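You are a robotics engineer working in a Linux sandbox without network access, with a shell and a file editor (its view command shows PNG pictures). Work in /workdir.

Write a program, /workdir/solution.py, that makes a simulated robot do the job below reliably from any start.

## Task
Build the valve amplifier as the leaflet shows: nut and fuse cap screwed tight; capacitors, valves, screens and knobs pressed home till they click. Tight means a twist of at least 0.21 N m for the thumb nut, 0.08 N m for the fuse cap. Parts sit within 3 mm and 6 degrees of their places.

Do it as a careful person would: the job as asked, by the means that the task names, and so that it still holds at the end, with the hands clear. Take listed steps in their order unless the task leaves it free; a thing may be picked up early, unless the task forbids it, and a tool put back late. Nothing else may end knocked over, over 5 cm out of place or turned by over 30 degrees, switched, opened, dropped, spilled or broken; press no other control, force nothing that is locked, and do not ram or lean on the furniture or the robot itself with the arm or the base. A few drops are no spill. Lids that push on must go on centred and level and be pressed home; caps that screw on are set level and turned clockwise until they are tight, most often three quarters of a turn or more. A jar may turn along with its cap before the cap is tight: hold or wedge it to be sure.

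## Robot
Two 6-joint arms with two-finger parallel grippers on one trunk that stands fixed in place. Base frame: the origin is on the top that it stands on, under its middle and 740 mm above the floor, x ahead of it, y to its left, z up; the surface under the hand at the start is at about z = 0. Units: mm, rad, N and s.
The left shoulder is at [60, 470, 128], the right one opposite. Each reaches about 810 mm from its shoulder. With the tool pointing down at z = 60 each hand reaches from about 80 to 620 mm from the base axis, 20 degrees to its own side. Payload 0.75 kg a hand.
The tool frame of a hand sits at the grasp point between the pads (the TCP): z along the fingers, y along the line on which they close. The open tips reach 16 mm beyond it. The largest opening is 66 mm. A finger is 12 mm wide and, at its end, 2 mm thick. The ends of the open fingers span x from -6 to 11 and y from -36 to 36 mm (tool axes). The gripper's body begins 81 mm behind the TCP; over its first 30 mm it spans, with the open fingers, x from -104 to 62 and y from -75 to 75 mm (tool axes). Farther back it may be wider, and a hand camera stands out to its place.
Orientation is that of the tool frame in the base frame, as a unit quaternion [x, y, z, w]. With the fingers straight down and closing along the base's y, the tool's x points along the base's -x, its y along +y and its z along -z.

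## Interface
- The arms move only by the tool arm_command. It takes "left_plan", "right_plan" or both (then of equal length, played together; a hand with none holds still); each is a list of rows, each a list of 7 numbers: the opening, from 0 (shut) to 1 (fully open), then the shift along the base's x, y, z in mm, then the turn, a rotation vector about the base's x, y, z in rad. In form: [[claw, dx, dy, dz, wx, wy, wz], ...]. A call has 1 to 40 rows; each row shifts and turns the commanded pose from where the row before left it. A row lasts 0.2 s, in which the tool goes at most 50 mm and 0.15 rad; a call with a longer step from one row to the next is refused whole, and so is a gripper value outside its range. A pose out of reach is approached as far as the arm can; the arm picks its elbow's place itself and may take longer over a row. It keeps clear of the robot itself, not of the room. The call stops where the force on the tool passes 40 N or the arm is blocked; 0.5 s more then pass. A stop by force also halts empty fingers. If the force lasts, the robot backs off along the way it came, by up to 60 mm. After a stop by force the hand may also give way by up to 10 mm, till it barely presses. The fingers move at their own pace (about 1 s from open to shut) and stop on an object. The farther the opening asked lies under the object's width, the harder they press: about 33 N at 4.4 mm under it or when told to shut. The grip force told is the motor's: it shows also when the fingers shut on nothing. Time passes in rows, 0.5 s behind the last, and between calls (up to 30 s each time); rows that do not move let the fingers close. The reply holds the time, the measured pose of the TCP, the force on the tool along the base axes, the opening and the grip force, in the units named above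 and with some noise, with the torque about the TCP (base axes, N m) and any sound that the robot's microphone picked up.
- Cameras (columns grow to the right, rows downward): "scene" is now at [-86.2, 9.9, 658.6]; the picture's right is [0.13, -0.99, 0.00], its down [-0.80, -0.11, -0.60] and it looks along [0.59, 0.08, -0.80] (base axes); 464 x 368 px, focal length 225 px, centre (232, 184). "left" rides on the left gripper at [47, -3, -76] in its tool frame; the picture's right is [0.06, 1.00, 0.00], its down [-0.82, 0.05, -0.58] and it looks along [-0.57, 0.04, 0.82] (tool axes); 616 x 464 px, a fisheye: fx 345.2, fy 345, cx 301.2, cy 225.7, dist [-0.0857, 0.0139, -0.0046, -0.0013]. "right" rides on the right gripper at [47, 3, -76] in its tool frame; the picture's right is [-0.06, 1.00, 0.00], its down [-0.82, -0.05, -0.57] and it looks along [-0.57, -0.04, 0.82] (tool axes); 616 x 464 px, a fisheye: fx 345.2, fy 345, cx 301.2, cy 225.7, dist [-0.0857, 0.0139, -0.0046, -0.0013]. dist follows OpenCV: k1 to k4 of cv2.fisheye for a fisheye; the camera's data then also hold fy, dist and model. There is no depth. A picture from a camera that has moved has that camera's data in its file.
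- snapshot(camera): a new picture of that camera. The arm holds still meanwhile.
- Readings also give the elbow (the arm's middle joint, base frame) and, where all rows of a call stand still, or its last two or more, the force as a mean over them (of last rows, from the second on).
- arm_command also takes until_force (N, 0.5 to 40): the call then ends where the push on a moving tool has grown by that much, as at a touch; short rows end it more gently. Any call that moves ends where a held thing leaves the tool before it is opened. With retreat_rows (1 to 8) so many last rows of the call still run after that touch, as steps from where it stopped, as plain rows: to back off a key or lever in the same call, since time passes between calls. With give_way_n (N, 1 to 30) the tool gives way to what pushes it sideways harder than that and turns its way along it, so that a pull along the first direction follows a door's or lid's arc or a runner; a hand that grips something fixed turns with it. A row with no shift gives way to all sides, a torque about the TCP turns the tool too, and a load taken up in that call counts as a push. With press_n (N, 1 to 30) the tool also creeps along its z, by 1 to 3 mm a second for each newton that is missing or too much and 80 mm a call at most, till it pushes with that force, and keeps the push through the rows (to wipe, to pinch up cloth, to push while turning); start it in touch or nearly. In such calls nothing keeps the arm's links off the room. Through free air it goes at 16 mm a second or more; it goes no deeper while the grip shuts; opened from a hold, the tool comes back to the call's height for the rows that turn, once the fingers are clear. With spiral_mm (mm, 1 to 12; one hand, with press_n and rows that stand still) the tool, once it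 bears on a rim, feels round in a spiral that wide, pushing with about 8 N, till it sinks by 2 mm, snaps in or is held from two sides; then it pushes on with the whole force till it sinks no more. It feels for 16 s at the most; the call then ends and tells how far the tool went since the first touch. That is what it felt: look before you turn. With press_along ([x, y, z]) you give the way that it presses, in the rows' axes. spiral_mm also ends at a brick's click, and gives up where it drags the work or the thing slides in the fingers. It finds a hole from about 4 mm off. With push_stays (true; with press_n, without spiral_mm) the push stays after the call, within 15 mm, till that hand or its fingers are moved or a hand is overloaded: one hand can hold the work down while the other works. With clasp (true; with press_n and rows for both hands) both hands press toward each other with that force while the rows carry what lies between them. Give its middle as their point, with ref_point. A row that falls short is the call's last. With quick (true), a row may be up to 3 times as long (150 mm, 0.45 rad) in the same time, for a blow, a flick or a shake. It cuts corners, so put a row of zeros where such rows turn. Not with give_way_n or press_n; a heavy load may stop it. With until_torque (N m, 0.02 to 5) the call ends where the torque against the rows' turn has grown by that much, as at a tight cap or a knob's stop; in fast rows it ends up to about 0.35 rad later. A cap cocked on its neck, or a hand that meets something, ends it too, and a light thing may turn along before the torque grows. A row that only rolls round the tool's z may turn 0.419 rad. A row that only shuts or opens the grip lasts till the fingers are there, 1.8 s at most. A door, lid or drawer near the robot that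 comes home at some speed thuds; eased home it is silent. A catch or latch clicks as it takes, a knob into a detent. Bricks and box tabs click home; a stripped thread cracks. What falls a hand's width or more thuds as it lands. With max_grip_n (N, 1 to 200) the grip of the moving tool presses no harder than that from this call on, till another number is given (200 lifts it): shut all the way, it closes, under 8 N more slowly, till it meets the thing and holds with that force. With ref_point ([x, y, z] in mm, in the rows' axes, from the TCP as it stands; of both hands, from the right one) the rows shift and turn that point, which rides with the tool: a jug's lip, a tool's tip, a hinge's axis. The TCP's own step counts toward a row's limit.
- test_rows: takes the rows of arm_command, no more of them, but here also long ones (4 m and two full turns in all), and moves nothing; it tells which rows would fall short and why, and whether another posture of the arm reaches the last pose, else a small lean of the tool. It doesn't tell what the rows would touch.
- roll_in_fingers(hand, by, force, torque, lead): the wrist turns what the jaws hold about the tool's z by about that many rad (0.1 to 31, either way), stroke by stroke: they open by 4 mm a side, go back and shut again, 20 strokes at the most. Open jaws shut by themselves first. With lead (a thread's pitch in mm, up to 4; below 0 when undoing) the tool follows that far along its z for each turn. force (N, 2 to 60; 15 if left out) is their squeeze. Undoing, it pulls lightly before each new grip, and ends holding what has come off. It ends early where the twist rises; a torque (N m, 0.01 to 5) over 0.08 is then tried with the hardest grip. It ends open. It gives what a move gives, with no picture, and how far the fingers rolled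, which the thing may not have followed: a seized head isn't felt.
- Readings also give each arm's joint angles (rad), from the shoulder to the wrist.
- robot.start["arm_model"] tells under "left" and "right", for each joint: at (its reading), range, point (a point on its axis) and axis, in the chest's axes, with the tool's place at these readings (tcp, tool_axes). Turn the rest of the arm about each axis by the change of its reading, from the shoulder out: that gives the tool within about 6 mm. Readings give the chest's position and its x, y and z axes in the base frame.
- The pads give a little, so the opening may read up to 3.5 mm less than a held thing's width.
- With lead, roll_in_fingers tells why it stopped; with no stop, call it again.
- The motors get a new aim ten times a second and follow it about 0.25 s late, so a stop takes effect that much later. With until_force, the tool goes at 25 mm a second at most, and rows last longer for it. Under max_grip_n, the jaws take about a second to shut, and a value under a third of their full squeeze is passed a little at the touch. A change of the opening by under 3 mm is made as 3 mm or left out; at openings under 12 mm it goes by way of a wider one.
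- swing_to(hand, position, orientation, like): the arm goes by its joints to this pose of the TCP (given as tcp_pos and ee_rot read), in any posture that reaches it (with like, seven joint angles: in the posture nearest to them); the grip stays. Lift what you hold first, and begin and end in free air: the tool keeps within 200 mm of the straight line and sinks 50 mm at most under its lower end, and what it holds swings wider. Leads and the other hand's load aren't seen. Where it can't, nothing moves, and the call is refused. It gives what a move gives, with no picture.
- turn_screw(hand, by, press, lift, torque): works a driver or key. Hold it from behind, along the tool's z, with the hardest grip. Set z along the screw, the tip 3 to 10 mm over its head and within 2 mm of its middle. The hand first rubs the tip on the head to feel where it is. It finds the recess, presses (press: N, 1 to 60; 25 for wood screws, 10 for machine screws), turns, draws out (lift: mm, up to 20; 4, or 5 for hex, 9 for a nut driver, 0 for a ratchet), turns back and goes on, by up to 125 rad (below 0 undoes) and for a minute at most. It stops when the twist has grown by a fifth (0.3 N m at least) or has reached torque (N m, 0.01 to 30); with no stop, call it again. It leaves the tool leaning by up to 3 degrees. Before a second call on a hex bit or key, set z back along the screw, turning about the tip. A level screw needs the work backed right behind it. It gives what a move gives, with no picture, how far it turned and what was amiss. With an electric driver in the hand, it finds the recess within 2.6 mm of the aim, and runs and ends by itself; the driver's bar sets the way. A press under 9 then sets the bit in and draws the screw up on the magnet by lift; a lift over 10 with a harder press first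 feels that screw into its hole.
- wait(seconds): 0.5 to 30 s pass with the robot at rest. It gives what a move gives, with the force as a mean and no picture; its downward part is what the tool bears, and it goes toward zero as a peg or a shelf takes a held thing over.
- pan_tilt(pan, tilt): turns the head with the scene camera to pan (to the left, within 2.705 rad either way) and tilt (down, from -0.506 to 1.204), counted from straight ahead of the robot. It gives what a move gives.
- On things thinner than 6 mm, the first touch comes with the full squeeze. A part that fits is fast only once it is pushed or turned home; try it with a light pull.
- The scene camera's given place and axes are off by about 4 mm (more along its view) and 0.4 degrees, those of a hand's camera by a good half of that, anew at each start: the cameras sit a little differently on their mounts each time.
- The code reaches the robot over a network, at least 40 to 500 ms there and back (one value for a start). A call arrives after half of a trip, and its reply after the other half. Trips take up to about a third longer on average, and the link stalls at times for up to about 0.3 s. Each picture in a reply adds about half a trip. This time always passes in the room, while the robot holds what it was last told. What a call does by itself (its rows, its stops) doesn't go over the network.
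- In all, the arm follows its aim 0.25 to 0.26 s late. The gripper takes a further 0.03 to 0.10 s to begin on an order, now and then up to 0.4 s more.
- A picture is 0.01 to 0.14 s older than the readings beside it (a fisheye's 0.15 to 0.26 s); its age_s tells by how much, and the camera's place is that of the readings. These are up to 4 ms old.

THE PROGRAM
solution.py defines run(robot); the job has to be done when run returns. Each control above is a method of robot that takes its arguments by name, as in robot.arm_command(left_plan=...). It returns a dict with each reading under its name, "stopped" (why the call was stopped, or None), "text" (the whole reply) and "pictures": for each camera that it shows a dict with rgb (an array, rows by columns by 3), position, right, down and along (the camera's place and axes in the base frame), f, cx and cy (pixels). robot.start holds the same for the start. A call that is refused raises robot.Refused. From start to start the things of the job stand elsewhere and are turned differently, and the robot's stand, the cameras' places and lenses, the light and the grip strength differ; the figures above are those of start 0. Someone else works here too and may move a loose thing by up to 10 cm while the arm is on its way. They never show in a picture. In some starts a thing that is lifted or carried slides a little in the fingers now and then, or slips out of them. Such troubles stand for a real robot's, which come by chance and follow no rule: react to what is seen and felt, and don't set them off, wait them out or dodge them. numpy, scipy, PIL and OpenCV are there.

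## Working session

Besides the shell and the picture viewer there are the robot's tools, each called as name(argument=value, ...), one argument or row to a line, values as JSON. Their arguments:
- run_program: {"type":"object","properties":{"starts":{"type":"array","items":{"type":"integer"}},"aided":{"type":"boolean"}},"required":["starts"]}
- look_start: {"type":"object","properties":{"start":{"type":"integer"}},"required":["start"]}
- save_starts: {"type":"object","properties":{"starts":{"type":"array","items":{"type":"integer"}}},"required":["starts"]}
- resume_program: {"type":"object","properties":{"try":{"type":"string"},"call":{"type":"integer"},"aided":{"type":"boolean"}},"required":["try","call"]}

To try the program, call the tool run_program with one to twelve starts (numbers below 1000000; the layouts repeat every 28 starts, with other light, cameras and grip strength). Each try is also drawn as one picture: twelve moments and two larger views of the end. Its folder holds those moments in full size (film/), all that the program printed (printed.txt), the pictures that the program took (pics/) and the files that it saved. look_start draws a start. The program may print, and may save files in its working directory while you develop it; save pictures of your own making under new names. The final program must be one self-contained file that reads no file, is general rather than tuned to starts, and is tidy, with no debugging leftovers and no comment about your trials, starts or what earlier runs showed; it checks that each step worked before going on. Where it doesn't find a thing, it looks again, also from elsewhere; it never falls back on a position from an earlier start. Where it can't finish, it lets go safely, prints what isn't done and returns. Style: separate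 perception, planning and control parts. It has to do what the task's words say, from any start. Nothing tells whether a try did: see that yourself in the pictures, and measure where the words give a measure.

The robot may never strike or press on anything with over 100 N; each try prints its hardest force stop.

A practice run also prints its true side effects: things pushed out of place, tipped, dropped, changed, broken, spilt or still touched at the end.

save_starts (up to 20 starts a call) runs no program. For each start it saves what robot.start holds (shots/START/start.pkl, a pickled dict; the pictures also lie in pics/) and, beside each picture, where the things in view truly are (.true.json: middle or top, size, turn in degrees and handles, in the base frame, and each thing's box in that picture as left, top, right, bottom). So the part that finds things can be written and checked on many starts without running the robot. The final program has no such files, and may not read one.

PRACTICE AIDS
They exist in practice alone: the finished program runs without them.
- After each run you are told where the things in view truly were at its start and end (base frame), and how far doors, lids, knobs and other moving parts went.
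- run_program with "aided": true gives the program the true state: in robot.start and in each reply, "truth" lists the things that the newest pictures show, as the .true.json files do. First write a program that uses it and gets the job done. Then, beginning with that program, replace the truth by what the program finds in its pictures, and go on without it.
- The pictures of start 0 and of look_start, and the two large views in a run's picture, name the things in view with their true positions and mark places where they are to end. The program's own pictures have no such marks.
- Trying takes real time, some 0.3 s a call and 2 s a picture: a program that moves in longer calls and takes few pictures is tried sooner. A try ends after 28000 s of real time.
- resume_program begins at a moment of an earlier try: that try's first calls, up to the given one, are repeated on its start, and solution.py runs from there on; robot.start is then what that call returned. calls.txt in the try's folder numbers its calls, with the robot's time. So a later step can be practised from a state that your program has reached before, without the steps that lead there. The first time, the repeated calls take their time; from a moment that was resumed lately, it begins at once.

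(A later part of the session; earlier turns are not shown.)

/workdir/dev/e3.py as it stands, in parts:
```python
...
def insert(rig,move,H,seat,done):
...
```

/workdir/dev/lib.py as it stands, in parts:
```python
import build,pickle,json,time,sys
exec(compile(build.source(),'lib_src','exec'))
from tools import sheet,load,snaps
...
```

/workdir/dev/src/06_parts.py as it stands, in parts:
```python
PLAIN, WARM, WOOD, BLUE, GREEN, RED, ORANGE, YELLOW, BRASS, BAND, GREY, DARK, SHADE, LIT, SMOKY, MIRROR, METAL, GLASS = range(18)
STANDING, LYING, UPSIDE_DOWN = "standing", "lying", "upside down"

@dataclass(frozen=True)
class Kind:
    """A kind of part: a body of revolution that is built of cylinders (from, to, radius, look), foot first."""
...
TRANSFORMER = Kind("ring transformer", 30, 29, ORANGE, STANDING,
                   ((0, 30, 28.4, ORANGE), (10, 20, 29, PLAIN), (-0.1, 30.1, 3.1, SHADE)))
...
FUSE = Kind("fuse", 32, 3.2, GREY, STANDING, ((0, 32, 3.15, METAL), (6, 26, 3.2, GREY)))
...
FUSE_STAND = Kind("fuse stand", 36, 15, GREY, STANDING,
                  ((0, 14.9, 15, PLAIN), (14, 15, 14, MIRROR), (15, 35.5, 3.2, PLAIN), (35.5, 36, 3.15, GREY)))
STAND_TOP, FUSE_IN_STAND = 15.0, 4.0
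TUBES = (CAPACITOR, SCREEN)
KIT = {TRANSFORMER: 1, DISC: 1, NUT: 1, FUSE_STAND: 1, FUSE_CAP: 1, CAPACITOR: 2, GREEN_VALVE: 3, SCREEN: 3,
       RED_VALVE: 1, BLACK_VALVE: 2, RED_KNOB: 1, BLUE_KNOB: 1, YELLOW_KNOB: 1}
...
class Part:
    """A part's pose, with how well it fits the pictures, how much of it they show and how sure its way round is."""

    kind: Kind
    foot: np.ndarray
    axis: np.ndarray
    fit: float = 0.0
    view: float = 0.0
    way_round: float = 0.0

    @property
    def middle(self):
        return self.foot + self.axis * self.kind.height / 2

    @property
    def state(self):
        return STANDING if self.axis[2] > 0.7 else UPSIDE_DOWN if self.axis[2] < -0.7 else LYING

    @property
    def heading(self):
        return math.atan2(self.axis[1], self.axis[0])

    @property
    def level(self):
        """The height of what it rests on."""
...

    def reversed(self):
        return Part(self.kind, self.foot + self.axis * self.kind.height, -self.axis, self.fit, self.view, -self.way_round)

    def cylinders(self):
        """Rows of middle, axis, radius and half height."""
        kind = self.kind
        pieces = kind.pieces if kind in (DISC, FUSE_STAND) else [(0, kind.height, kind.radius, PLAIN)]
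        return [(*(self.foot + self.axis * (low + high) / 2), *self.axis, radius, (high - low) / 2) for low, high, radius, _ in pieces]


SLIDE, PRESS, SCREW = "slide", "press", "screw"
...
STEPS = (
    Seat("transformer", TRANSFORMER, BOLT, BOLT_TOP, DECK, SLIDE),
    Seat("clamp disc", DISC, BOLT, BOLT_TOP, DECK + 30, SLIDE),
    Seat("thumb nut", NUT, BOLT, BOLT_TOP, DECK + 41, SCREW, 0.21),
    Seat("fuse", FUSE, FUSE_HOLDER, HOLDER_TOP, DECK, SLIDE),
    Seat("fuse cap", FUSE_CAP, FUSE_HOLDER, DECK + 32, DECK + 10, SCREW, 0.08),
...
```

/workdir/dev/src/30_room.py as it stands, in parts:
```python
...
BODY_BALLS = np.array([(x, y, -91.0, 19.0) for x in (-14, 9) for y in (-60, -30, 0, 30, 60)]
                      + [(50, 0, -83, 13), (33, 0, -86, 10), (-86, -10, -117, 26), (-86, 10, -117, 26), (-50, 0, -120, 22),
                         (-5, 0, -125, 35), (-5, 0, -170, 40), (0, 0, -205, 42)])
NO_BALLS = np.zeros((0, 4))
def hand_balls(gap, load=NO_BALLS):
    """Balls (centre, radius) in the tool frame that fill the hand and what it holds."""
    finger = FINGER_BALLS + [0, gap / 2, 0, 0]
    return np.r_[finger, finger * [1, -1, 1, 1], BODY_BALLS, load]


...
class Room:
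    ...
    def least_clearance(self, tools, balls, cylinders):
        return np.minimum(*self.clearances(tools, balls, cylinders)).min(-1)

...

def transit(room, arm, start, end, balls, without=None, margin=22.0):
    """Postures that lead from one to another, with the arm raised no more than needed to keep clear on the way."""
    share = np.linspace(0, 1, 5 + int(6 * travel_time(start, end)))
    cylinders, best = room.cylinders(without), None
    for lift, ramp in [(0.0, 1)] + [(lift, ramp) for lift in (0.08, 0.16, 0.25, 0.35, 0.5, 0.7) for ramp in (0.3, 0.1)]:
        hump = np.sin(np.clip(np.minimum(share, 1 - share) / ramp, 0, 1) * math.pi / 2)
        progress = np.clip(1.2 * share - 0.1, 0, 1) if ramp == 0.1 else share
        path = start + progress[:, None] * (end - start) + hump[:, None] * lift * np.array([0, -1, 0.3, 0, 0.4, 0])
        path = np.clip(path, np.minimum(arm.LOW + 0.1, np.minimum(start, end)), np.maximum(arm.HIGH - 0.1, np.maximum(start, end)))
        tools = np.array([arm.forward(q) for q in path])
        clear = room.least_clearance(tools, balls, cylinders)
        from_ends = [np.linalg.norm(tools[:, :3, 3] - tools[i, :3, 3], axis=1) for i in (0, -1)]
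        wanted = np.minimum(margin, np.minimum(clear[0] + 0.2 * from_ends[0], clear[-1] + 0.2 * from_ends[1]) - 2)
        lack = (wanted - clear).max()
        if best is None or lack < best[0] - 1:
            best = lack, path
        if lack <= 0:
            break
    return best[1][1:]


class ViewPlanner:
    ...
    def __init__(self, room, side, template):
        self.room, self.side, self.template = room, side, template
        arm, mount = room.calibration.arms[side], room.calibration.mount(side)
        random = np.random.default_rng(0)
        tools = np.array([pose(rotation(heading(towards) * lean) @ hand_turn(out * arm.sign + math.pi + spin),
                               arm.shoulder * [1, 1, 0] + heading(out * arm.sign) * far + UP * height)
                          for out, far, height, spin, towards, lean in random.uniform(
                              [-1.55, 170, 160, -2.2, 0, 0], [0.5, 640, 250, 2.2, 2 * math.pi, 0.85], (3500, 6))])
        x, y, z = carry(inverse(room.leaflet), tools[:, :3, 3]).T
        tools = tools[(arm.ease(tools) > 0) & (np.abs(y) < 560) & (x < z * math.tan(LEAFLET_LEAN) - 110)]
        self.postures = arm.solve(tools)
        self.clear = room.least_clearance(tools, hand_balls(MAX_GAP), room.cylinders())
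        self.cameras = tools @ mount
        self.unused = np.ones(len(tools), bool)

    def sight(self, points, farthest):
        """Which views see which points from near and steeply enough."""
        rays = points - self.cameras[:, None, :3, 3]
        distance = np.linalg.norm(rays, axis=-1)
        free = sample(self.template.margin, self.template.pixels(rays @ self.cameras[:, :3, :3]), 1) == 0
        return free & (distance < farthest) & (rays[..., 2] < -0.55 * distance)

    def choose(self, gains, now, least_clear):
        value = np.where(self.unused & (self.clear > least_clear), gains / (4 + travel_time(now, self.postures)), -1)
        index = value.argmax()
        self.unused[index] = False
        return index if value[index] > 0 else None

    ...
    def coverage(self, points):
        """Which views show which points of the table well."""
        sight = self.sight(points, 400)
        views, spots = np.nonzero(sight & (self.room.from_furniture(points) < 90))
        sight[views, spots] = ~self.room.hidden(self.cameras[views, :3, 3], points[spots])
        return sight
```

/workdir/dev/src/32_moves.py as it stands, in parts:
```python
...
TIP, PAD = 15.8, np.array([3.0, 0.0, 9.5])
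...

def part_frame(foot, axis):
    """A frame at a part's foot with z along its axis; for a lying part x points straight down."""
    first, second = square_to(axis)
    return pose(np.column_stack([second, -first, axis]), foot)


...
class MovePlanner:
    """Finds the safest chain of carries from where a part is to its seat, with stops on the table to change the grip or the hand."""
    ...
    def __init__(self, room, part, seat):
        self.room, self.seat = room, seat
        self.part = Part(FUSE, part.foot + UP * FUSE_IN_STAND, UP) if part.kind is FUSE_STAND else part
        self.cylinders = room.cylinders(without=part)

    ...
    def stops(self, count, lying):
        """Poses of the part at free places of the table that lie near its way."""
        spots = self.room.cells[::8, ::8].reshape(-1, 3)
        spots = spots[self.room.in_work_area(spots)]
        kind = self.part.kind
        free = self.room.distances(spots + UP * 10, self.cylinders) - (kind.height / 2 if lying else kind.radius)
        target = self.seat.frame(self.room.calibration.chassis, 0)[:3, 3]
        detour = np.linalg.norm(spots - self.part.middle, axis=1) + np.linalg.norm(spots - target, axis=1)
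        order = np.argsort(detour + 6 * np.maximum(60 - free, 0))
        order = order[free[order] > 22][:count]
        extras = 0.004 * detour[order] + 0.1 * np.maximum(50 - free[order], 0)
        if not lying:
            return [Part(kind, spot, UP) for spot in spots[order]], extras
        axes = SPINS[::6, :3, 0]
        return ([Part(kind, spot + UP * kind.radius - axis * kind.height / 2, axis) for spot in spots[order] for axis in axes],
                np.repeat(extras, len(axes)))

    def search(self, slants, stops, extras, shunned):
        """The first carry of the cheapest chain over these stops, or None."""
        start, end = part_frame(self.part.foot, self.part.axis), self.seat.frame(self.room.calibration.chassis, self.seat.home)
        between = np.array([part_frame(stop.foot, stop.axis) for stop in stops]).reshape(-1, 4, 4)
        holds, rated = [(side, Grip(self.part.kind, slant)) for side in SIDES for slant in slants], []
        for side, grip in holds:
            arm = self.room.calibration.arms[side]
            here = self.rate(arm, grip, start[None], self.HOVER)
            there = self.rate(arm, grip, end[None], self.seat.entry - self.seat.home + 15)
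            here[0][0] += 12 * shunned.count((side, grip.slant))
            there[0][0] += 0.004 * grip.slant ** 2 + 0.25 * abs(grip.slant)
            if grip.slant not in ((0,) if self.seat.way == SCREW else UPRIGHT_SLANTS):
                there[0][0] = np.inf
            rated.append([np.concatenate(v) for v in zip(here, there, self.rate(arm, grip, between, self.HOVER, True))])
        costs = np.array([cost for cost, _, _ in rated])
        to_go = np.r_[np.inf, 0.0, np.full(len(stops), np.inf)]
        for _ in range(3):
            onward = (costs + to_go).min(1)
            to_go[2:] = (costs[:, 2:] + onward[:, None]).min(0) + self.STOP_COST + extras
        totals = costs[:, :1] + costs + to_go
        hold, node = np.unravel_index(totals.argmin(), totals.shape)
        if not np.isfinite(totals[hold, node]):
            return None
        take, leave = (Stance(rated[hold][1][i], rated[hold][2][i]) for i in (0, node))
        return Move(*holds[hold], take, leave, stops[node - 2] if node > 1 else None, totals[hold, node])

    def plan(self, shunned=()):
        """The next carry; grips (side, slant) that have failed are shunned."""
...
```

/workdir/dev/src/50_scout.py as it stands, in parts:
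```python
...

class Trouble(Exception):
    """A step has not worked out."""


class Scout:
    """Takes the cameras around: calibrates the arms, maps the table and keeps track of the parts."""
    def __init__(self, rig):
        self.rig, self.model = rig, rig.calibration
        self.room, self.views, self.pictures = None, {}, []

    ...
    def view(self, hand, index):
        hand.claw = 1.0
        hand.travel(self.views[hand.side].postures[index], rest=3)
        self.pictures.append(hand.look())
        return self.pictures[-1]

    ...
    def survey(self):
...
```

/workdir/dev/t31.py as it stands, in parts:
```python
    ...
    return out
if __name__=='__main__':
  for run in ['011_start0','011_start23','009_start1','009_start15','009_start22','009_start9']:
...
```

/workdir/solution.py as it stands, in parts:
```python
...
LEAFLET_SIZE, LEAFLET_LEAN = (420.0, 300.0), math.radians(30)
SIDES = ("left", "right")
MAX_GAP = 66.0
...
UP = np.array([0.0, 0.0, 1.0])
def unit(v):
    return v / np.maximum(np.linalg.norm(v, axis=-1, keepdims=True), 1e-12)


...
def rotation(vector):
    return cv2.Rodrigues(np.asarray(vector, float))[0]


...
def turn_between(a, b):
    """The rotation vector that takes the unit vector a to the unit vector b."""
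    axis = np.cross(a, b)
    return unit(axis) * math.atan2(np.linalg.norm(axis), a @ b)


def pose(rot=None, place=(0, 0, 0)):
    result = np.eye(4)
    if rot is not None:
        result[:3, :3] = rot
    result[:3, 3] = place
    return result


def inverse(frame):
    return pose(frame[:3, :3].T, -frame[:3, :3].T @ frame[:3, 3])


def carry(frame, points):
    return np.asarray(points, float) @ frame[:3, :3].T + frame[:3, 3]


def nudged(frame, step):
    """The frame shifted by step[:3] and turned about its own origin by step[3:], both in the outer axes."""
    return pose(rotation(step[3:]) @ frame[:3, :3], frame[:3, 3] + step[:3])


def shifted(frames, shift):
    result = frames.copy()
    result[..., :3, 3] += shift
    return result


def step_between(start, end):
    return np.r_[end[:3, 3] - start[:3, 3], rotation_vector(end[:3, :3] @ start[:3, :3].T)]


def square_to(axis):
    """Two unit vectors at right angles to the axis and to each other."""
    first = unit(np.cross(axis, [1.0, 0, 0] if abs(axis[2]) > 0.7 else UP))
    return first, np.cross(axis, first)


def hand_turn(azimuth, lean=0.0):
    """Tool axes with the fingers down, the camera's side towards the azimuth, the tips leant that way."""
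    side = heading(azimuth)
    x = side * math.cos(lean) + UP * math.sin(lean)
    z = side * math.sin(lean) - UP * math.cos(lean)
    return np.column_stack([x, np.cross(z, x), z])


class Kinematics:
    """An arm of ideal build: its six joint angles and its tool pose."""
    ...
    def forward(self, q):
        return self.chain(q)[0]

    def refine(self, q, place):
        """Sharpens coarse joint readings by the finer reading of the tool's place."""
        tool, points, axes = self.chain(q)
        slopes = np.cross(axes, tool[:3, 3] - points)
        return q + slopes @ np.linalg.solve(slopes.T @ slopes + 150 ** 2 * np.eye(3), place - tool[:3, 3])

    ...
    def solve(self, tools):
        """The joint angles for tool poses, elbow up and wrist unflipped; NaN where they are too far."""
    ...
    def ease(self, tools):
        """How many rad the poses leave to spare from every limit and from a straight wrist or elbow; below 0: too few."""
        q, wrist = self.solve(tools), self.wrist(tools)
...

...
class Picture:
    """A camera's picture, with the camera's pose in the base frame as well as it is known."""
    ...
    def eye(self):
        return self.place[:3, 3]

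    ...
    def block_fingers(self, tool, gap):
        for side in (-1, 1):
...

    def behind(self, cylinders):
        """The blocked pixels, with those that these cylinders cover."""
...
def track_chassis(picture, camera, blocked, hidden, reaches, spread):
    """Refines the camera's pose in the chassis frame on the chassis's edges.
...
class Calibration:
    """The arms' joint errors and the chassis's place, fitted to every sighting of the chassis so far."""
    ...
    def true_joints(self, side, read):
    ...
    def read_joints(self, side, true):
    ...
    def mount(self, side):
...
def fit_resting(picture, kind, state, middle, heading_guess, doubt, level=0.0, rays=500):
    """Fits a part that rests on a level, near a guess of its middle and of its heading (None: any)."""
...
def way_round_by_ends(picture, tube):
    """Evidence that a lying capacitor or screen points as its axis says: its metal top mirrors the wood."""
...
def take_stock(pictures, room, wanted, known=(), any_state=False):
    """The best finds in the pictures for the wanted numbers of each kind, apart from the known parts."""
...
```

run_program(
  starts=[0,23,9],
)

```text
start 0: the program ran to its end; ended at 260 s after 171 calls; force stops 0; side effects: none; picture: runs/013_start0/film.png
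truly, at the start (base frame, mm): amplifier chassis middle [348.0, 50.0, 46.0], turned -90.0 degrees; ring transformer middle [306.0, 281.0, 15.0], turned -163.0 degrees; clamp disc middle [333.0, 503.0, 6.0], turned -27.0 degrees; fuse middle [368.0, -166.0, 20.0], turned -111.0 degrees; thumb nut middle [416.0, -222.0, 7.0], turned 70.0 degrees; blue capacitor middle [147.0, 90.0, 15.0], turned -35.0 degrees; blue capacitor middle [451.0, -152.0, 15.0], turned 165.0 degrees; red rectifier valve middle [221.0, -144.0, 13.0], turned 112.0 degrees; large black valve middle [598.0, 454.0, 16.0], turned 178.0 degrees; large black valve middle [409.0, 277.0, 16.0], turned 124.0 degrees; small green valve middle [514.0, 365.0, 10.0], turned -3.0 degrees; valve screen middle [107.0, -8.0, 15.0], turned 62.0 degrees; small green valve middle [358.0, -254.0, 10.0], turned -146.0 degrees; valve screen middle [171.0, 355.0, 15.0], turned -126.0 degrees; small green valve middle [223.0, 435.0, 10.0], turned 142.0 degrees; valve screen middle [537.0, -204.0, 15.0], turned 108.0 degrees
truly, at the end (base frame, mm): amplifier chassis middle [348.0, 50.0, 46.0], turned -90.0 degrees; ring transformer middle [306.0, 281.0, 15.0], turned -163.0 degrees; clamp disc middle [333.0, 503.0, 6.0], turned -27.0 degrees; fuse middle [368.0, -166.0, 20.0], turned -111.0 degrees; thumb nut middle [416.0, -222.0, 7.0], turned 70.0 degrees; blue capacitor middle [147.0, 90.0, 15.0], turned -35.0 degrees; blue capacitor middle [451.0, -152.0, 15.0], turned 165.0 degrees; red rectifier valve middle [221.0, -144.0, 13.0], turned 112.0 degrees; large black valve middle [598.0, 454.0, 16.0], turned 178.0 degrees; large black valve middle [409.0, 277.0, 16.0], turned 124.0 degrees; small green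 valve middle [514.0, 365.0, 10.0], turned -3.0 degrees; valve screen middle [107.0, -8.0, 15.0], turned 62.0 degrees; small green valve middle [358.0, -254.0, 10.0], turned -146.0 degrees; valve screen middle [171.0, 355.0, 15.0], turned -126.0 degrees; small green valve middle [223.0, 435.0, 10.0], turned 142.0 degrees; valve screen middle [537.0, -204.0, 15.0], turned 108.0 degrees

start 23: the program ran to its end; ended at 285 s after 171 calls; force stops 0; side effects: none; picture: runs/013_start23/film.png
truly, at the start (base frame, mm): amplifier chassis middle [193.0, 60.0, 46.0], turned 101.0 degrees; ring transformer middle [564.0, 308.0, 15.0], turned 93.0 degrees; clamp disc middle [499.0, 417.0, 6.0], turned 3.0 degrees; fuse middle [373.0, -206.0, 20.0], turned -105.0 degrees; thumb nut middle [415.0, -13.0, 7.0], turned -95.0 degrees; blue capacitor middle [121.0, -193.0, 15.0], turned -163.0 degrees; blue capacitor middle [458.0, -104.0, 15.0], turned 81.0 degrees; red rectifier valve middle [543.0, -362.0, 13.0], turned -69.0 degrees; large black valve middle [269.0, 336.0, 16.0], turned 135.0 degrees; large black valve middle [93.0, 309.0, 16.0], turned -101.0 degrees; small green valve middle [386.0, 125.0, 10.0], turned 67.0 degrees; valve screen middle [302.0, -283.0, 15.0], turned -88.0 degrees; small green valve middle [367.0, -72.0, 10.0], turned 165.0 degrees; valve screen middle [326.0, 443.0, 15.0], turned 84.0 degrees; small green valve middle [447.0, 67.0, 10.0], turned -68.0 degrees; valve screen middle [503.0, -239.0, 15.0], turned 103.0 degrees
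truly, at the end (base frame, mm): amplifier chassis middle [193.0, 60.0, 46.0], turned 101.0 degrees; ring transformer middle [564.0, 308.0, 15.0], turned 93.0 degrees; clamp disc middle [499.0, 417.0, 6.0], turned 3.0 degrees; fuse middle [373.0, -206.0, 20.0], turned -105.0 degrees; thumb nut middle [415.0, -13.0, 7.0], turned -95.0 degrees; blue capacitor middle [121.0, -193.0, 15.0], turned -163.0 degrees; blue capacitor middle [458.0, -104.0, 15.0], turned 81.0 degrees; red rectifier valve middle [543.0, -362.0, 13.0], turned -69.0 degrees; large black valve middle [269.0, 336.0, 16.0], turned 135.0 degrees; large black valve middle [93.0, 309.0, 16.0], turned -101.0 degrees; small green valve middle [386.0, 125.0, 10.0], turned 67.0 degrees; valve screen middle [302.0, -283.0, 15.0], turned -88.0 degrees; small green valve middle [367.0, -72.0, 10.0], turned 165.0 degrees; valve screen middle [326.0, 443.0, 15.0], turned 84.0 degrees; small green valve middle [447.0, 67.0, 10.0], turned -68.0 degrees; valve screen middle [503.0, -239.0, 15.0], turned 103.0 degrees

start 9: the program ran to its end; ended at 310 s after 171 calls; force stops 0; side effects: none; picture: runs/013_start9/film.png
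truly, at the start (base frame, mm): amplifier chassis middle [235.0, 74.0, 46.0], turned 2.0 degrees; ring transformer middle [359.0, 274.0, 15.0], turned -121.0 degrees; clamp disc middle [225.0, 264.0, 6.0], turned 164.0 degrees; fuse middle [363.0, -186.0, 20.0], turned -126.0 degrees; thumb nut middle [437.0, -277.0, 7.0], turned -100.0 degrees; blue capacitor middle [468.0, -48.0, 15.0], turned 93.0 degrees; blue capacitor middle [501.0, -140.0, 15.0], turned 6.0 degrees; red rectifier valve middle [160.0, -121.0, 13.0], turned -1.0 degrees; large black valve middle [599.0, 377.0, 16.0], turned 14.0 degrees; large black valve middle [389.0, 366.0, 16.0], turned -147.0 degrees; small green valve middle [295.0, 434.0, 10.0], turned -71.0 degrees; valve screen middle [263.0, -292.0, 15.0], turned 71.0 degrees; small green valve middle [327.0, -93.0, 10.0], turned 103.0 degrees; valve screen middle [495.0, 385.0, 15.0], turned -54.0 degrees; small green valve middle [494.0, 197.0, 10.0], turned 121.0 degrees; valve screen middle [421.0, -144.0, 15.0], turned -90.0 degrees
truly, at the end (base frame, mm): amplifier chassis middle [235.0, 74.0, 46.0], turned 2.0 degrees; ring transformer middle [359.0, 274.0, 15.0], turned -121.0 degrees; clamp disc middle [225.0, 264.0, 6.0], turned 164.0 degrees; fuse middle [363.0, -186.0, 20.0], turned -126.0 degrees; thumb nut middle [437.0, -277.0, 7.0], turned -100.0 degrees; blue capacitor middle [468.0, -48.0, 15.0], turned 93.0 degrees; blue capacitor middle [501.0, -140.0, 15.0], turned 6.0 degrees; red rectifier valve middle [160.0, -121.0, 13.0], turned -1.0 degrees; large black valve middle [599.0, 377.0, 16.0], turned 14.0 degrees; large black valve middle [389.0, 366.0, 16.0], turned -147.0 degrees; small green valve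 middle [295.0, 434.0, 10.0], turned -71.0 degrees; valve screen middle [263.0, -292.0, 15.0], turned 71.0 degrees; small green valve middle [327.0, -93.0, 10.0], turned 103.0 degrees; valve screen middle [495.0, 385.0, 15.0], turned -54.0 degrees; small green valve middle [494.0, 197.0, 10.0], turned 121.0 degrees; valve screen middle [421.0, -144.0, 15.0], turned -90.0 degrees
```

```bash
cd /workdir/runs; tail -n 7 013*/notes.txt
```

```text
==> 013_start0/notes.txt <==
[136 208s]     arm_command  left hand out of reach, approached as far as the arm can: row 3 (row 3: joint 5 at its end (1 is at the shoulder); short by 3.0 mm and 0.0 rad)
[170 257s] 0 lat rms [2.2 1.1 0.6 0.9 0.7 0.9] max [3.3 2.6 1.4 1.5 1.4 2.3]
[170 257s] 0 z rms [6.1 1.9 0.7 1.7 1.7 1. ] max [12.3  4.   1.2  3.9  3.4  2.1]
[170 257s] 0 deg rms [0.9 0.4 0.2 0.3 0.4 0.3] max [1.4 1.  0.4 0.6 0.8 0.5]
[170 257s] 1 lat rms [1.5 0.9 1.  1.1 0.8 0.9] max [2.5 1.5 1.8 2.5 1.6 1.7]
[170 257s] 1 z rms [3.  1.2 1.  1.2 1.3 1.7] max [6.7 2.  1.8 2.3 2.6 3.7]
[170 257s] 1 deg rms [0.5 0.4 0.4 0.3 0.4 0.4] max [0.8 0.7 0.7 0.6 0.8 0.8]

==> 013_start23/notes.txt <==
[94 155s]     arm_command  left hand out of reach, approached as far as the arm can: row 3 (row 3: joint 5 at its end (1 is at the shoulder); short by 4.0 mm and 0.0 rad)
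[170 282s] 0 lat rms [2.5 1.2 1.  1.  1.  0.9] max [3.7 1.9 1.8 1.6 1.9 1.9]
[170 282s] 0 z rms [7.4 2.1 1.1 1.3 2.  1.4] max [11.8  5.3  2.6  2.3  4.1  2.8]
[170 282s] 0 deg rms [1.2 0.4 0.3 0.3 0.4 0.3] max [1.9 1.  0.6 0.5 0.6 0.5]
[170 282s] 1 lat rms [3.2 1.5 1.4 1.3 0.9 1.2] max [4.1 2.9 3.  2.6 1.7 2.4]
[170 282s] 1 z rms [3.7 1.7 1.9 1.6 1.1 1.9] max [9.4 2.8 3.2 2.5 1.8 3.3]
[170 282s] 1 deg rms [0.6 0.4 0.4 0.4 0.3 0.3] max [1.1 0.7 0.9 0.6 0.5 0.5]

==> 013_start9/notes.txt <==
[136 247s]     arm_command  left hand out of reach, approached as far as the arm can: row 3 (row 3: joint 5 at its end (1 is at the shoulder); short by 5.0 mm and 0.0 rad)
[170 307s] 0 lat rms [2.1 0.8 0.7 0.9 0.8 0.8] max [2.8 2.1 1.4 1.4 1.1 1.6]
[170 307s] 0 z rms [7.7 1.4 0.9 1.6 2.2 1.3] max [13.2  4.5  2.   3.2  4.9  2.3]
[170 307s] 0 deg rms [1.1 0.4 0.3 0.4 0.4 0.3] max [1.7 0.7 0.6 0.6 0.7 0.6]
[170 307s] 1 lat rms [1.6 1.4 1.4 1.6 1.3 1.2] max [2.3 3.  2.6 3.  2.6 2. ]
[170 307s] 1 z rms [3.  1.5 1.1 1.  1.2 1.4] max [6.8 2.5 2.1 1.9 2.1 3.6]
[170 307s] 1 deg rms [0.6 0.4 0.4 0.5 0.3 0.3] max [0.9 0.7 0.8 0.8 0.5 0.5]
```

```bash
cd /workdir/dev
cat > build.py <<'E'
import sys,glob,re
def source(upto=99):
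    return ''.join(open(f).read() for f in sorted(glob.glob('/workdir/dev/src/*.py')) if int(f.split('/')[-1][:2])<=upto)
if __name__=='__main__':
    s=source()
    if '--final' in sys.argv: s=re.sub(r'(?m)^ *note\(.*\n','',s)
    else:
        for extra in sys.argv[1:]: s+='\n\n'+open('/workdir/dev/'+extra).read()
    compile(s,'solution.py','exec');open('/workdir/solution.py','w').write(s)
E
sed -i "s/^exec(compile(build.source(),'lib_src','exec'))/exec(compile(build.source(),'lib_src','exec'))\ndef note(*a,**k): pass/" lib.py
cat > src/40_hand.py <<'E'


# =====================================================================================================
# Control: one hand
# =====================================================================================================

class Trouble(Exception):
    """A step has not worked out."""


class Hand:
    """Moves one arm in calibrated coordinates and keeps its latest readings."""

    ROW_SHIFT, ROW_TURN, ROW_ROLL = 45.0, 0.14, 0.4
    PLAY = np.radians([0.18, 0.55, 0.45, 0.18, 0.22, 0.18])

    def __init__(self, rig, side):
        self.rig, self.side = rig, side
        self.model = rig.calibration
        self.arm = self.model.arms[side]
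        self.take_readings(rig.robot.start)
        self.aim, self.strain = self.read_pose, np.zeros(6)
        self.claw, self.load = 1.0, NO_BALLS

    def take_readings(self, reply):
        side = self.side
        rough = np.array(reply[side + "_joint angles"], float)[[0, 1, 3, 4, 5, 6]]
        self.joints = self.arm.refine(rough, np.array(reply[side + "_tcp_pos"], float))
        self.read_pose = self.arm.forward(self.joints)
        self.force = np.array(reply[side + "_ft_force"], float)
        self.twist = -np.array(reply[side + "_moment"], float) @ self.read_pose[:3, 2]
        self.gap = float(reply[side + "_finger_gap"])

    @property
    def tool(self):
        """The true pose of the tool."""
        return self.model.tool(self.side, self.joints)

    @property
    def posture(self):
        return self.model.true_joints(self.side, self.joints)

    def as_read(self, tool):
        """What the readings would tell with the tool truly at this pose."""
        joints = self.arm.solve(tool)
        if np.isnan(joints).any():
            return tool @ inverse(self.tool) @ self.read_pose
        return self.arm.forward(self.model.read_joints(self.side, joints))

    def rows_through(self, poses, pace=1.0):
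        """Rows of even length that lead the commanded pose through these poses, given as read."""
        poses = [self.aim, *poses]
        steps = np.array([step_between(a, b) for a, b in zip(poses, poses[1:])])
        lengths = np.maximum(np.linalg.norm(steps[:, :3], axis=1) / self.ROW_SHIFT,
                             np.linalg.norm(steps[:, 3:], axis=1) / self.ROW_TURN) / pace + 1e-9
        ends = np.cumsum(lengths)
        rows, here = [], self.aim
        for mark in np.linspace(0, ends[-1], math.ceil(ends[-1]) + 1)[1:]:
            i = min(np.searchsorted(ends, mark), len(steps) - 1)
            there = nudged(poses[i], steps[i] * (1 - (ends[i] - mark) / lengths[i]))
            rows.append(np.r_[self.claw, step_between(here, there)])
            here = there
        return rows

    def still(self, count):
        return [np.r_[self.claw, np.zeros(6)]] * count

    def send(self, rows, **options):
        """Plays the rows; the reply tells of the last call that they took."""
        while True:
            now, rows = rows[:40], rows[40:]
            reply = self.rig.call("arm_command", **{self.side + "_plan": [[float(v) for v in row] for row in now]}, **options)
            aims = [self.aim]
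            for row in now:
                aims.append(nudged(aims[-1], row[1:]))
            for change in np.nan_to_num(np.diff(self.arm.solve(np.array(aims)), axis=0)):
                self.strain = np.clip(self.strain + change, -self.PLAY, self.PLAY)
            self.aim = aims[-1]
            if reply["stopped"] or "out of reach" in reply["text"] or "press_n" in options:
                self.aim, self.strain = self.read_pose, np.zeros(6)
                return reply
            if not rows:
                return reply

    def move(self, *tools, pace=1.0, rest=0, **options):
        return self.send(self.rows_through([self.as_read(tool) for tool in tools], pace) + self.still(rest), **options)

    def correct(self, goal, pace=0.3, rest=2, **options):
        """Moves the commanded pose by what the tool lacks of the goal, plus the play of the joints that have to turn back."""
        wanted = self.as_read(goal)
        change = np.nan_to_num(self.arm.solve(wanted) - self.joints)
        play = (np.sign(change) * self.PLAY - self.strain) * np.minimum(np.abs(change) / self.PLAY, 1)
        step = step_between(self.read_pose, wanted) + step_between(self.read_pose, self.arm.forward(self.joints + play))
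        return self.send(self.rows_through([nudged(self.aim, step)], pace) + self.still(rest), **options)

    def settle(self, goal, sideways, upwards, tries=4, **options):
        """Corrects until the tool is within so many mm of the goal; tells whether it met something on the way."""
        for _ in range(tries):
            miss = step_between(self.tool, goal)
            if np.hypot(*miss[:2]) < sideways and abs(miss[2]) < upwards and np.linalg.norm(miss[3:]) < 0.02:
                break
            if self.correct(shifted(goal, -UP * miss[2] * (abs(miss[2]) < upwards)), **options)["stopped"]:
                return True
        note('   settled', _, step_between(self.tool, goal)[:3], np.degrees(step_between(self.tool, goal)[3:]))
        return False

    def rise(self, height, rest=0):
        """Goes straight up, as far as the arm reaches."""
        heights = [h for h in np.arange(height, 10, -5) if self.arm.ease(shifted(self.tool, UP * h)) > -0.1]
        return self.correct(shifted(self.tool, UP * max(heights, default=10)), 0.4, rest)

    def touch_down(self, depth, force=7.0):
        """Lowers the tool slowly by at most so many mm; tells whether it met something."""
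        rows = self.rows_through([shifted(self.aim, -UP * depth)], 3 / self.ROW_SHIFT)
        return bool(self.send(rows, until_force=force)["stopped"])

    def press(self, force, seconds, **options):
        """Pushes straight down; tells whether something clicked."""
        down = self.read_pose[:3, :3] @ self.tool[:3, :3].T @ -UP
        reply = self.send(self.still(round(5 * seconds)), press_n=force, press_along=[float(v) for v in down], **options)
        return "click" in reply["text"]

    def roll(self, angle, pace=1.0, **options):
        """Turns the tool about its own axis, clockwise as seen from behind."""
        count = math.ceil(abs(angle) / (self.ROW_ROLL * pace) + 1e-9)
        return self.send([np.r_[self.claw, 0, 0, 0, self.aim[:3, 2] * angle / count]] * count, **options)

    def open_to(self, gap):
        self.claw = min(gap / MAX_GAP, 1.0)
        self.send(self.still(2))

    def shut(self, force=200):
        self.claw = 0.0
        self.send(self.still(3), max_grip_n=force)

    def travel(self, goal, *then, rest=0):
        """Goes to a posture on a clear path, then straight through further tool poses."""
        path = transit(self.rig.room, self.arm, self.posture, goal, hand_balls(max(self.gap, self.claw * MAX_GAP), self.load))
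        poses = [self.arm.forward(self.model.read_joints(self.side, q)) for q in path]
        return self.send(self.rows_through(poses + [self.as_read(tool) for tool in then]) + self.still(rest))

    def come_over(self, tool, height, rest):
        """Travels to a tool pose by way of one above it."""
        heights = [h for h in np.linspace(height, 0, 5) if self.arm.ease(shifted(tool, UP * h)) > -0.1]
        return self.travel(self.arm.solve(shifted(tool, UP * max(heights, default=0))), tool, rest=rest)

    @property
    def parking(self):
        return pose(hand_turn(math.pi), self.arm.shoulder + [220, 0, 130])

    def park(self):
        if np.linalg.norm(self.tool[:3, 3] - self.parking[:3, 3]) > 40:
            self.travel(self.arm.solve(self.parking))

    def picture(self, reply):
        picture = Picture(reply["pictures"][self.side], np.eye(4))
        picture.taken = self.side, self.joints, self.gap
        self.rig.place(picture)
        return picture

    def look(self):
        return self.picture(self.rig.call("snapshot", camera=self.side))


class Rig:
    """The robot: its calibration, its hands and its head."""

    def __init__(self, robot):
        self.robot = robot
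        self.calibration = Calibration()
        self.room = None
        self.hands = {side: Hand(self, side) for side in SIDES}

    def call(self, control, **arguments):
        reply = getattr(self.robot, control)(**arguments)
        for side, hand in self.hands.items():
            if side + "_tcp_pos" in reply:
                hand.take_readings(reply)
        return reply

    def use(self, side):
        """That hand, with the other one out of its way."""
        for other, hand in self.hands.items():
            if other != side:
                hand.park()
        return self.hands[side]

    def place(self, picture):
        """Gives a hand camera's picture its pose by the present calibration."""
        side, joints, gap = picture.taken
        tool = self.calibration.tool(side, joints)
        picture.place = tool @ self.calibration.mount(side)
        picture.block_fingers(tool, gap)

    def overview(self):
        data = self.call("snapshot", camera="scene")["pictures"]["scene"]
        u, _, v = np.linalg.svd(np.column_stack([data["right"], data["down"], data["along"]]))
        return Picture(data, pose(u @ v, data["position"]))
E
python3 - <<'E'
s=open('src/50_scout.py').read()
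s=s.replace('''class Trouble(Exception):
    """A step has not worked out."""


''','')
s+='''
    def sweep(self, near, radius):
        """New pictures of the table around a place."""
        spots = self.spots[np.linalg.norm(self.spots - near, axis=1) < radius]
        unseen, first = np.ones(len(spots), bool), len(self.pictures)
        for side in sorted(SIDES, key=lambda side: np.linalg.norm(self.model.arms[side].shoulder - near)):
            views = self.views[side]
            views.refresh()
            cover = views.coverage(spots)
            for _ in range(10):
                gains = cover[:, unseen].sum(1)
                index = views.choose(gains * (gains >= 6), self.rig.hands[side].posture, 35)
                if index is None:
                    break
                self.view(self.rig.use(side), index)
                unseen &= ~cover[index]
        return self.pictures[first:]

    def search(self, kind, near):
        """Looks for a part that is not where it was: around that place first, then all over the table."""
        for radius in (150, 2000):
            found = take_stock(self.sweep(near, radius), self.room, {kind: 1}, self.room.parts, any_state=kind is not FUSE_STAND)
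            note('search', kind.name, radius, [(f.middle, f.state, round(f.fit, 2)) for f in found])
            if found:
                self.room.parts += found
                return found[0]
        raise Trouble(f"no {kind.name} is to be seen")

    def inspect(self, hand, part):
        """Fits a part anew in a picture from where the hand stands, and books it so."""
        picture = hand.look()
        upright = (STANDING, UPSIDE_DOWN) if part.kind.usually == LYING else (part.state,)
        fits = [fit_resting(picture, part.kind, state, part.middle, part.heading, 8, part.level, 2000)
                for state in ((LYING,) if part.state == LYING else upright)]
        seen = max(fits, key=lambda fit: fit.fit)
        if part.state == LYING:
            lead = 10 * seen.way_round * seen.fit
            if seen.axis @ part.axis < 0:
                seen, lead = seen.reversed(), -lead
            seen.way_round = part.way_round + (way_round_by_ends(picture, seen) if part.kind in TUBES else lead)
            seen = seen if seen.way_round >= 0 else seen.reversed()
        note('look', part.kind.name, seen.state, 'fit', [round(f.fit, 2) for f in fits], 'view', seen.view, 'way', float(part.way_round), float(seen.way_round), 'moved', seen.middle - part.middle, 'turn', math.degrees(math.acos(np.clip(seen.axis @ part.axis, -1, 1))))
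        self.room.parts.remove(part)
        if seen.fit < 0.2:
            raise Trouble(f"the {part.kind.name} is not where it was")
        self.room.parts.append(seen)
        return seen

    def look_at_end(self, side, tube):
        """Looks along a lying capacitor or screen, to tell which way round it lies."""
        views, hand = self.views[side], self.rig.use(side)
        views.refresh()
        rays = views.cameras[:, :3, 3] - tube.middle
        gains = np.maximum(np.abs(unit(rays) @ tube.axis) - 0.4, 0) / np.linalg.norm(rays, axis=1) * views.sight(tube.core, 330).all(1)
        index = views.choose(gains ** 2, hand.posture, 35)
        if index is None:
            return tube
        hand.claw = 1.0
        hand.travel(views.postures[index], rest=3)
        return self.inspect(hand, tube)

    def chassis_seen(self, hand, held):
        """The chassis frame as the hand's camera sees it from close by, past the part in the fingers."""
        picture = hand.look()
        blocked = picture.behind([row for part in (*self.room.parts, held) for row in part.cylinders()])
        camera, _, share = track_chassis(picture, inverse(self.model.chassis) @ picture.place, blocked,
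                                         ["BOLT"] * (held.kind is not TRANSFORMER), (8, 5, 3, 2), np.array([2.0] * 3 + [0.008] * 3))
        note('track', float(share), 'shift', (picture.place @ inverse(camera) @ inverse(self.model.chassis) @ np.r_[held.foot, 1])[:3] - held.foot)
        return picture.place @ inverse(camera) if share > 0.5 else self.model.chassis
'''
s=s.replace("self.room, self.views, self.pictures = None, {}, []","self.room, self.spots, self.views, self.pictures = None, None, {}, []")
s=s.replace("        spots = spots[self.room.in_work_area","        spots = self.spots = spots[self.room.in_work_area")
open('src/50_scout.py','w').write(s)
s=open('src/30_room.py').read()
s=s.replace('''        tools = tools[(arm.ease(tools) > 0) & (np.abs(y) < 560) & (x < z * math.tan(LEAFLET_LEAN) - 110)]
        self.postures = arm.solve(tools)
        self.clear = room.least_clearance(tools, hand_balls(MAX_GAP), room.cylinders())
        self.cameras = tools @ mount
        self.unused = np.ones(len(tools), bool)
''','''        self.tools = tools[(arm.ease(tools) > 0) & (np.abs(y) < 560) & (x < z * math.tan(LEAFLET_LEAN) - 110)]
        self.postures, self.cameras = arm.solve(self.tools), self.tools @ mount
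        self.unused = np.ones(len(self.tools), bool)
        self.refresh()

    def refresh(self):
        self.clear = self.room.least_clearance(self.tools, hand_balls(MAX_GAP), self.room.cylinders())
''')
s=s.replace("def transit(room, arm, start, end, balls, without=None, margin=22.0):","def transit(room, arm, start, end, balls, margin=22.0):").replace("cylinders, best = room.cylinders(without), None","cylinders, best = room.cylinders(), None")
open('src/30_room.py','w').write(s)
s=open('src/06_parts.py').read()
s=s.replace("STAND_TOP, FUSE_IN_STAND = 15.0, 4.0\n","STAND_TOP, FUSE_IN_STAND = 15.0, 4.0\nEMPTY_STAND = Kind(\"empty fuse stand\", STAND_TOP, 15, PLAIN, STANDING, ())\n")
open('src/06_parts.py','w').write(s)
s=open('src/32_moves.py').read()
s=s.replace('''@dataclass
class Stance:''','''def payload(part):
    """What the fingers take of a find."""
    return Part(FUSE, part.foot + UP * FUSE_IN_STAND, UP) if part.kind is FUSE_STAND else part


def aligned(tool, held, foot, axis):
    """The pose near that of the tool which puts the part held in it on this foot and axis."""
    frame = tool @ held
    return nudged(frame, np.r_[foot - frame[:3, 3], turn_between(frame[:3, 2], axis)]) @ inverse(held)


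def free_roll(room, arm, tool, opening):
    """How far the hand can roll back and forth from this pose."""
    angles = np.arange(-60, 61) * 0.1
    tools = tool @ np.array([pose(rotation(UP * angle)) for angle in angles])
    spin = arm.solve(tool)[5] - arm.sign * angles
    free = (room.least_clearance(tools, BODY_BALLS, room.cylinders()) > 10) & (np.abs(spin) < 2.75)
    return -0.1 * np.argmin(np.r_[free[59::-1], False]), 0.1 * np.argmin(np.r_[free[61:], False])


@dataclass
class Stance:''')
s=s.replace("self.part = Part(FUSE, part.foot + UP * FUSE_IN_STAND, UP) if part.kind is FUSE_STAND else part","self.part = payload(part)")
open('src/32_moves.py','w').write(s)
E
cat > src/60_handling.py <<'E'


# =====================================================================================================
# Control: handling one part
# =====================================================================================================

class Carry:
    """One hand's work on one part: it takes the part, then sets it down or fits it."""

    def __init__(self, scout, move):
        self.scout, self.room, self.move = scout, scout.room, move
        self.hand = scout.rig.use(move.side)
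        self.kind = move.grip.kind
        self.held = None

    @property
    def part(self):
        frame = self.hand.tool @ self.held
        return Part(self.kind, frame[:3, 3], frame[:3, 2], way_round=1.0)

    def check_grip(self):
        note('gap', self.hand.gap, 'of', self.move.grip.width)
        if not -4.5 < self.hand.gap - self.move.grip.width < 2.5:
            raise Trouble(f"the {self.kind.name} is not in the fingers")

    def approach(self, part):
        """Goes to look at the part; returns it as seen, with the tool pose for the grip or None if that has to be planned anew."""
        hand, stance = self.hand, self.move.take.tool
        lookout = shifted(stance, 25 * UP - 45 * stance[:3, 2])
        hand.claw = self.move.take.opening / MAX_GAP
        hand.come_over(lookout if hand.arm.ease(lookout) > -0.1 else shifted(stance, 50 * UP), 12, 3)
        seen = self.scout.inspect(hand, part)
        if seen.axis @ part.axis < 0.95 or np.linalg.norm(seen.middle - part.middle) > 10:
            return seen, None
        return seen, aligned(stance, inverse(stance) @ payload(part).frame, payload(seen).foot, seen.axis)

    def take(self, part, stance):
        hand = self.hand
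        tips = stance[2, 3] + TIP * stance[2, 2] - 5 * abs(stance[2, 0])
        hand.settle(shifted(stance, UP * (2 * part.middle[2] - part.level + 9 - tips)), 1.8, 4)
        note('picture', hand.look() and 'above')
        met = hand.correct(shifted(stance, UP * 5), until_force=20)["stopped"] or hand.settle(stance, 1.8, 1.5, 3)
        note('at', met, step_between(hand.tool, stance)[:3], hand.force)
        hand.shut(20 if self.kind is FUSE else 200)
        self.room.parts.remove(part)
        held = inverse(hand.tool) @ payload(part).frame
        self.held = nudged(held, np.r_[0, -held[1, 3], 0, turn_between(held[:3, 2], unit(held[:3, 2] * [1, 0, 1]))])
        note('in hand', held[:3, 3], held[:3, 2] * 57.3, held=self.held)
        self.check_grip()
        hand.load = self.move.grip.load
        if part.kind is FUSE_STAND:
            self.room.parts.append(Part(EMPTY_STAND, part.foot, UP))
        note('picture', hand.look() and 'gripped')
        hand.rise(40)
        self.check_grip()

    def let_go(self, opening):
        part = self.part
        self.hand.open_to(opening)
        self.hand.load, self.held = NO_BALLS, None
        tips = self.hand.tool[2, 3] + TIP * self.hand.tool[2, 2]
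        self.hand.rise(2 * part.middle[2] - part.level + 25 - tips)

    def set_down(self):
        """Leaves the part at its stop on the table."""
        hand, stop = self.hand, self.move.stop
        goal = aligned(self.move.leave.tool, self.held, stop.foot, stop.axis)
        hand.come_over(shifted(goal, UP * 25), 20, 2)
        self.check_grip()
        hand.settle(shifted(goal, UP * 12), 4, 4)
        note('picture', hand.look() and 'put')
        met = hand.touch_down(26)
        note('touch', met, 'z off', hand.tool[2, 3] - goal[2, 3], hand.force)
        self.check_grip()
        left = Part(self.kind, np.r_[self.part.foot[:2], stop.foot[2]], stop.axis, way_round=1.0)
        self.let_go(self.move.leave.opening)
        self.room.parts.append(left)

    def fit(self, seat):
        """Puts the part into its seat and makes it fast there."""
        hand, model = self.hand, self.room.calibration

        def goal(chassis, height):
            frame = seat.frame(chassis, height)
            return aligned(self.move.leave.tool, self.held, frame[:3, 3], frame[:3, 2])

        def offset():
            return carry(inverse(seat.frame(chassis, seat.home)), self.part.foot)

        hand.come_over(goal(model.chassis, seat.entry + 34), 10, 2)
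        hand.correct(goal(model.chassis, seat.entry + 14), rest=3)
        self.check_grip()
        chassis = self.scout.chassis_seen(hand, self.part)
        hand.settle(goal(chassis, seat.entry + 5), 0.9, 2.5, 5)
        note('entry', offset())
        travel = seat.entry - seat.home + 5
        clicked = hand.press(6, 1.5 + travel / 14)
        note('lightly', offset(), hand.force, hand.gap)
        if offset()[2] > seat.entry - seat.home - 2.5:
            clicked |= hand.press(10, 1, spiral_mm=4)
            note('spiral', offset(), hand.force, hand.gap)
        if seat.way == PRESS and not clicked:
            clicked |= hand.press(26, 3)
            note('firmly', offset(), hand.force, hand.gap)
        if seat.way == PRESS and not clicked:
            clicked |= hand.press(28, 1, spiral_mm=3)
            note('firm spiral', offset(), hand.force, hand.gap)
        if seat.way == SCREW:
            self.screw(seat, chassis, offset()[2] + seat.home)
        self.let_go(self.move.leave.opening)
        hand.send(hand.still(2))
        note('picture', hand.look() and 'after')
        self.room.parts.append(Part(self.kind, seat.frame(model.chassis, seat.home)[:3, 3], UP, seated=True))

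    def screw(self, seat, chassis, height):
        hand = self.hand
        opening = self.move.grip.width + 12
        back, forth = free_roll(self.room, hand.arm, hand.tool, opening)
        turned, stroke, start = 0.0, forth, None
        note('roll range', back, forth, 'twist', hand.twist)
        for index in range(14):
            before = hand.joints[5]
            for part in range(3):
                reply = hand.roll(stroke / 3, until_torque=seat.torque + 0.05, **({"press_n": 3} if index == 0 else {}))
                note('rolled', float(abs(hand.joints[5] - before)), 'twist', float(hand.twist), hand.force, carry(inverse(seat.frame(chassis, seat.home)), self.part.foot), hand.gap)
                if reply["stopped"]:
                    break
            angle = abs(hand.joints[5] - before)
            turned += angle
            if reply["stopped"]:
                hand.send(hand.still(3))
                note('rest', float(hand.twist), 'turned', float(turned))
                for k in range(3):
                    reply = hand.roll(0.2, 0.08, until_torque=seat.torque * 1.5)
                    note('slow', float(abs(hand.joints[5] - before)), 'twist', float(hand.twist), hand.force)
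                    if reply["stopped"]:
                        return
            hand.open_to(opening)
            stroke = forth - back
            hand.roll(-abs(hand.joints[5] - before) + (back if index == 0 else 0))
            frame = seat.frame(chassis, max(height - turned / (2 * math.pi), seat.home))
            hand.settle(aligned(hand.tool, inverse(self.move.grip.tool), frame[:3, 3], frame[:3, 2]), 1.5, 1.5)
            note('picture', index % 2 == 0 and hand.look() and 'stroke')
            hand.shut(16)
            note('regrip', hand.gap, float(hand.twist))
E
cat > src/70_build.py <<'E'


# =====================================================================================================
# The job
# =====================================================================================================

class Builder:
    """Works through the leaflet's steps."""

    def __init__(self, robot):
        self.rig = Rig(robot)
        self.scout = Scout(self.rig)

    def fit(self, seat):
        room, kind = self.rig.room, FUSE_STAND if seat.kind is FUSE else seat.kind
        near, shunned, troubles, spare = seat.frame(room.calibration.chassis, 0)[:3, 3], [], 0, None
        for _ in range(14):
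            loose = [part for part in room.parts if part.kind is kind and not part.seated]
            carrying = None
            try:
                if len(loose) < sum(step.kind is seat.kind for step in STEPS[STEPS.index(seat):]) - SKIP(seat, room):
                    loose.append(self.scout.search(kind, near))
                part = min(loose, key=lambda part: np.linalg.norm(part.middle - near))
                near = part.middle
                move = MovePlanner(room, part, seat).plan(shunned)
                if move is None:
                    raise Trouble(f"no hand gets at the {seat.kind.name}")
                note('plan', move.side, move.grip.slant, float(move.cost), part.middle, part.axis, '->', move.stop and (move.stop.middle, move.stop.state))
                carrying = Carry(self.scout, move)
                part, stance = carrying.approach(part)
                if part.state == LYING and part.way_round < 0.35 and part.kind in TUBES and spare is None:
                    spare = self.scout.look_at_end(move.side, part)
                    continue
                if stance is None:
                    continue
                carrying.take(part, stance)
                if move.stop is None:
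                    return carrying.fit(seat)
                carrying.set_down()
                near = move.stop.middle
            except Trouble as trouble:
                note('TROUBLE', trouble)
                troubles += 1
                if carrying and carrying.held is not None:
                    carrying.let_go(move.take.opening)
                if troubles > 3:
                    break
        note('GIVEN UP', seat.name)

    def build(self):
        self.scout.survey()
        note('stock', len(self.rig.room.parts))
        for seat in PICK(STEPS):
            note('=====', seat.name)
            self.fit(seat)
        for hand in self.rig.hands.values():
            hand.park()


def run(robot):
    Builder(robot).build()
E
python3 - <<'E'
s=open('src/06_parts.py').read()
s=s.replace("    way_round: float = 0.0\n","    way_round: float = 0.0\n    seated: bool = False\n")
s=s.replace("    def reversed(self):",'''    @property
    def frame(self):
        """A frame at its foot with z along its axis; if it lies, x points straight down."""
        first, second = square_to(self.axis)
        return pose(np.column_stack([second, -first, self.axis]), self.foot)

    def reversed(self):''')
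open('src/06_parts.py','w').write(s)
s=open('src/32_moves.py').read()
a=s.index('def part_frame');b=s.index('def payload')
s=s[:a]+s[b:]
s=s.replace("part_frame(self.part.foot, self.part.axis)","self.part.frame").replace("part_frame(stop.foot, stop.axis)","stop.frame")
open('src/32_moves.py','w').write(s)
E
cat > dbg.py <<'E'
import pickle, time, traceback
LOG=[];_call=Rig.call;_look=Hand.look;NOTES=[];_build=Builder.build;STATE={}
QUIET=('_tcp_pos','_ee_rot','_ft_force','_moment','_finger_gap','_grasp_force','_joint angles','_elbow','chest ','head pan','joints allow','mean force','stops so far')
def note(*a,**k):
    STATE.update(k)
    if a[0]=='=====': STATE['step']=a[1]
    if a[0]=='picture':
        if a[1]: LOG[-1]['tag']=a[1]+' '+STATE.get('step','')
        return
    if a[0] in('look','track'): LOG[-1]['tag']=a[0]+' '+STATE.get('step','')
    t=[e['o']['t'] for e in LOG if 't' in e['o']]
    NOTES.append('[%d %.0fs] '%(len(LOG),t[-1] if t else 0)+' '.join(str(x) if not isinstance(x,float) else '%.2f'%x for x in a).replace('array',''))
def call(self,control,**a):
    r=_call(self,control,**a)
    LOG.append(dict(kind=control,args=a,o={k:v for k,v in r.items() if k not in('pictures','text')},tool={h:x.tool for h,x in self.hands.items()},text=r['text'],tag='',chassis=self.calibration.chassis if self.calibration.chassis_places else None,state=dict(STATE)))
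    if control!='snapshot':
        extra=[l for l in r['text'].split('\n') if l.strip() and not any(k in l for k in QUIET) and not l.startswith('t:') and not l.startswith('truth')]
        if extra or r['stopped']: note('   ',' | '.join(extra) or r['stopped'])
    if control=='snapshot':
        LOG[-1]['data']=r['pictures'][a['camera']]
        if self.room: LOG[-1]['parts']=[(p.kind.name,p.foot,p.axis,p.seated) for p in self.room.parts]
    return r
def look(self):
    p=_look(self);LOG[-1].update(place=p.place,side=self.side,gap=self.gap,joints=self.joints);return p
def build(self):
    try: _build(self)
    except Exception: print(traceback.format_exc());note('CRASH')
    rig=self.rig
    pickle.dump(dict(log=LOG,cal=rig.calibration.__dict__|{'arms':None},leaflet=rig.room.leaflet if rig.room else None,bare=rig.room.bare if rig.room else None),open('log.pkl','wb'))
    open('notes.txt','w').write('\n'.join(NOTES)+'\n')
Rig.call=call;Hand.look=look;Builder.build=build
np.set_printoptions(precision=1,suppress=True,linewidth=170)
E
cat > e5.py <<'E'
PICK=lambda s:[s[i] for i in (0,1,2,3,4,5,7,10,13,14,16)]
SKIP=lambda seat,room:0
E
python3 build.py dbg.py e5.py; python3 - <<'E'
import sys;sys.path.insert(0,'/workdir/dev')
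from lib import *
a=Kinematics('left');T=pose(hand_turn(math.pi),[300,200,100])
for s in SIDES:
    a=Kinematics(s);T=pose(hand_turn(math.pi),[300,200*a.sign,100]);print(s,a.sign,a.solve(T@pose(rotation(UP*0.3)))-a.solve(T))
E
python3 -m pyflakes ../solution.py 2>&1 | head
```

```text
left 1 [ 0.   0.   0.   0.   0.  -0.3]
right -1 [0.  0.  0.  0.  0.  0.3]
python3.13: No module named pyflakes
```

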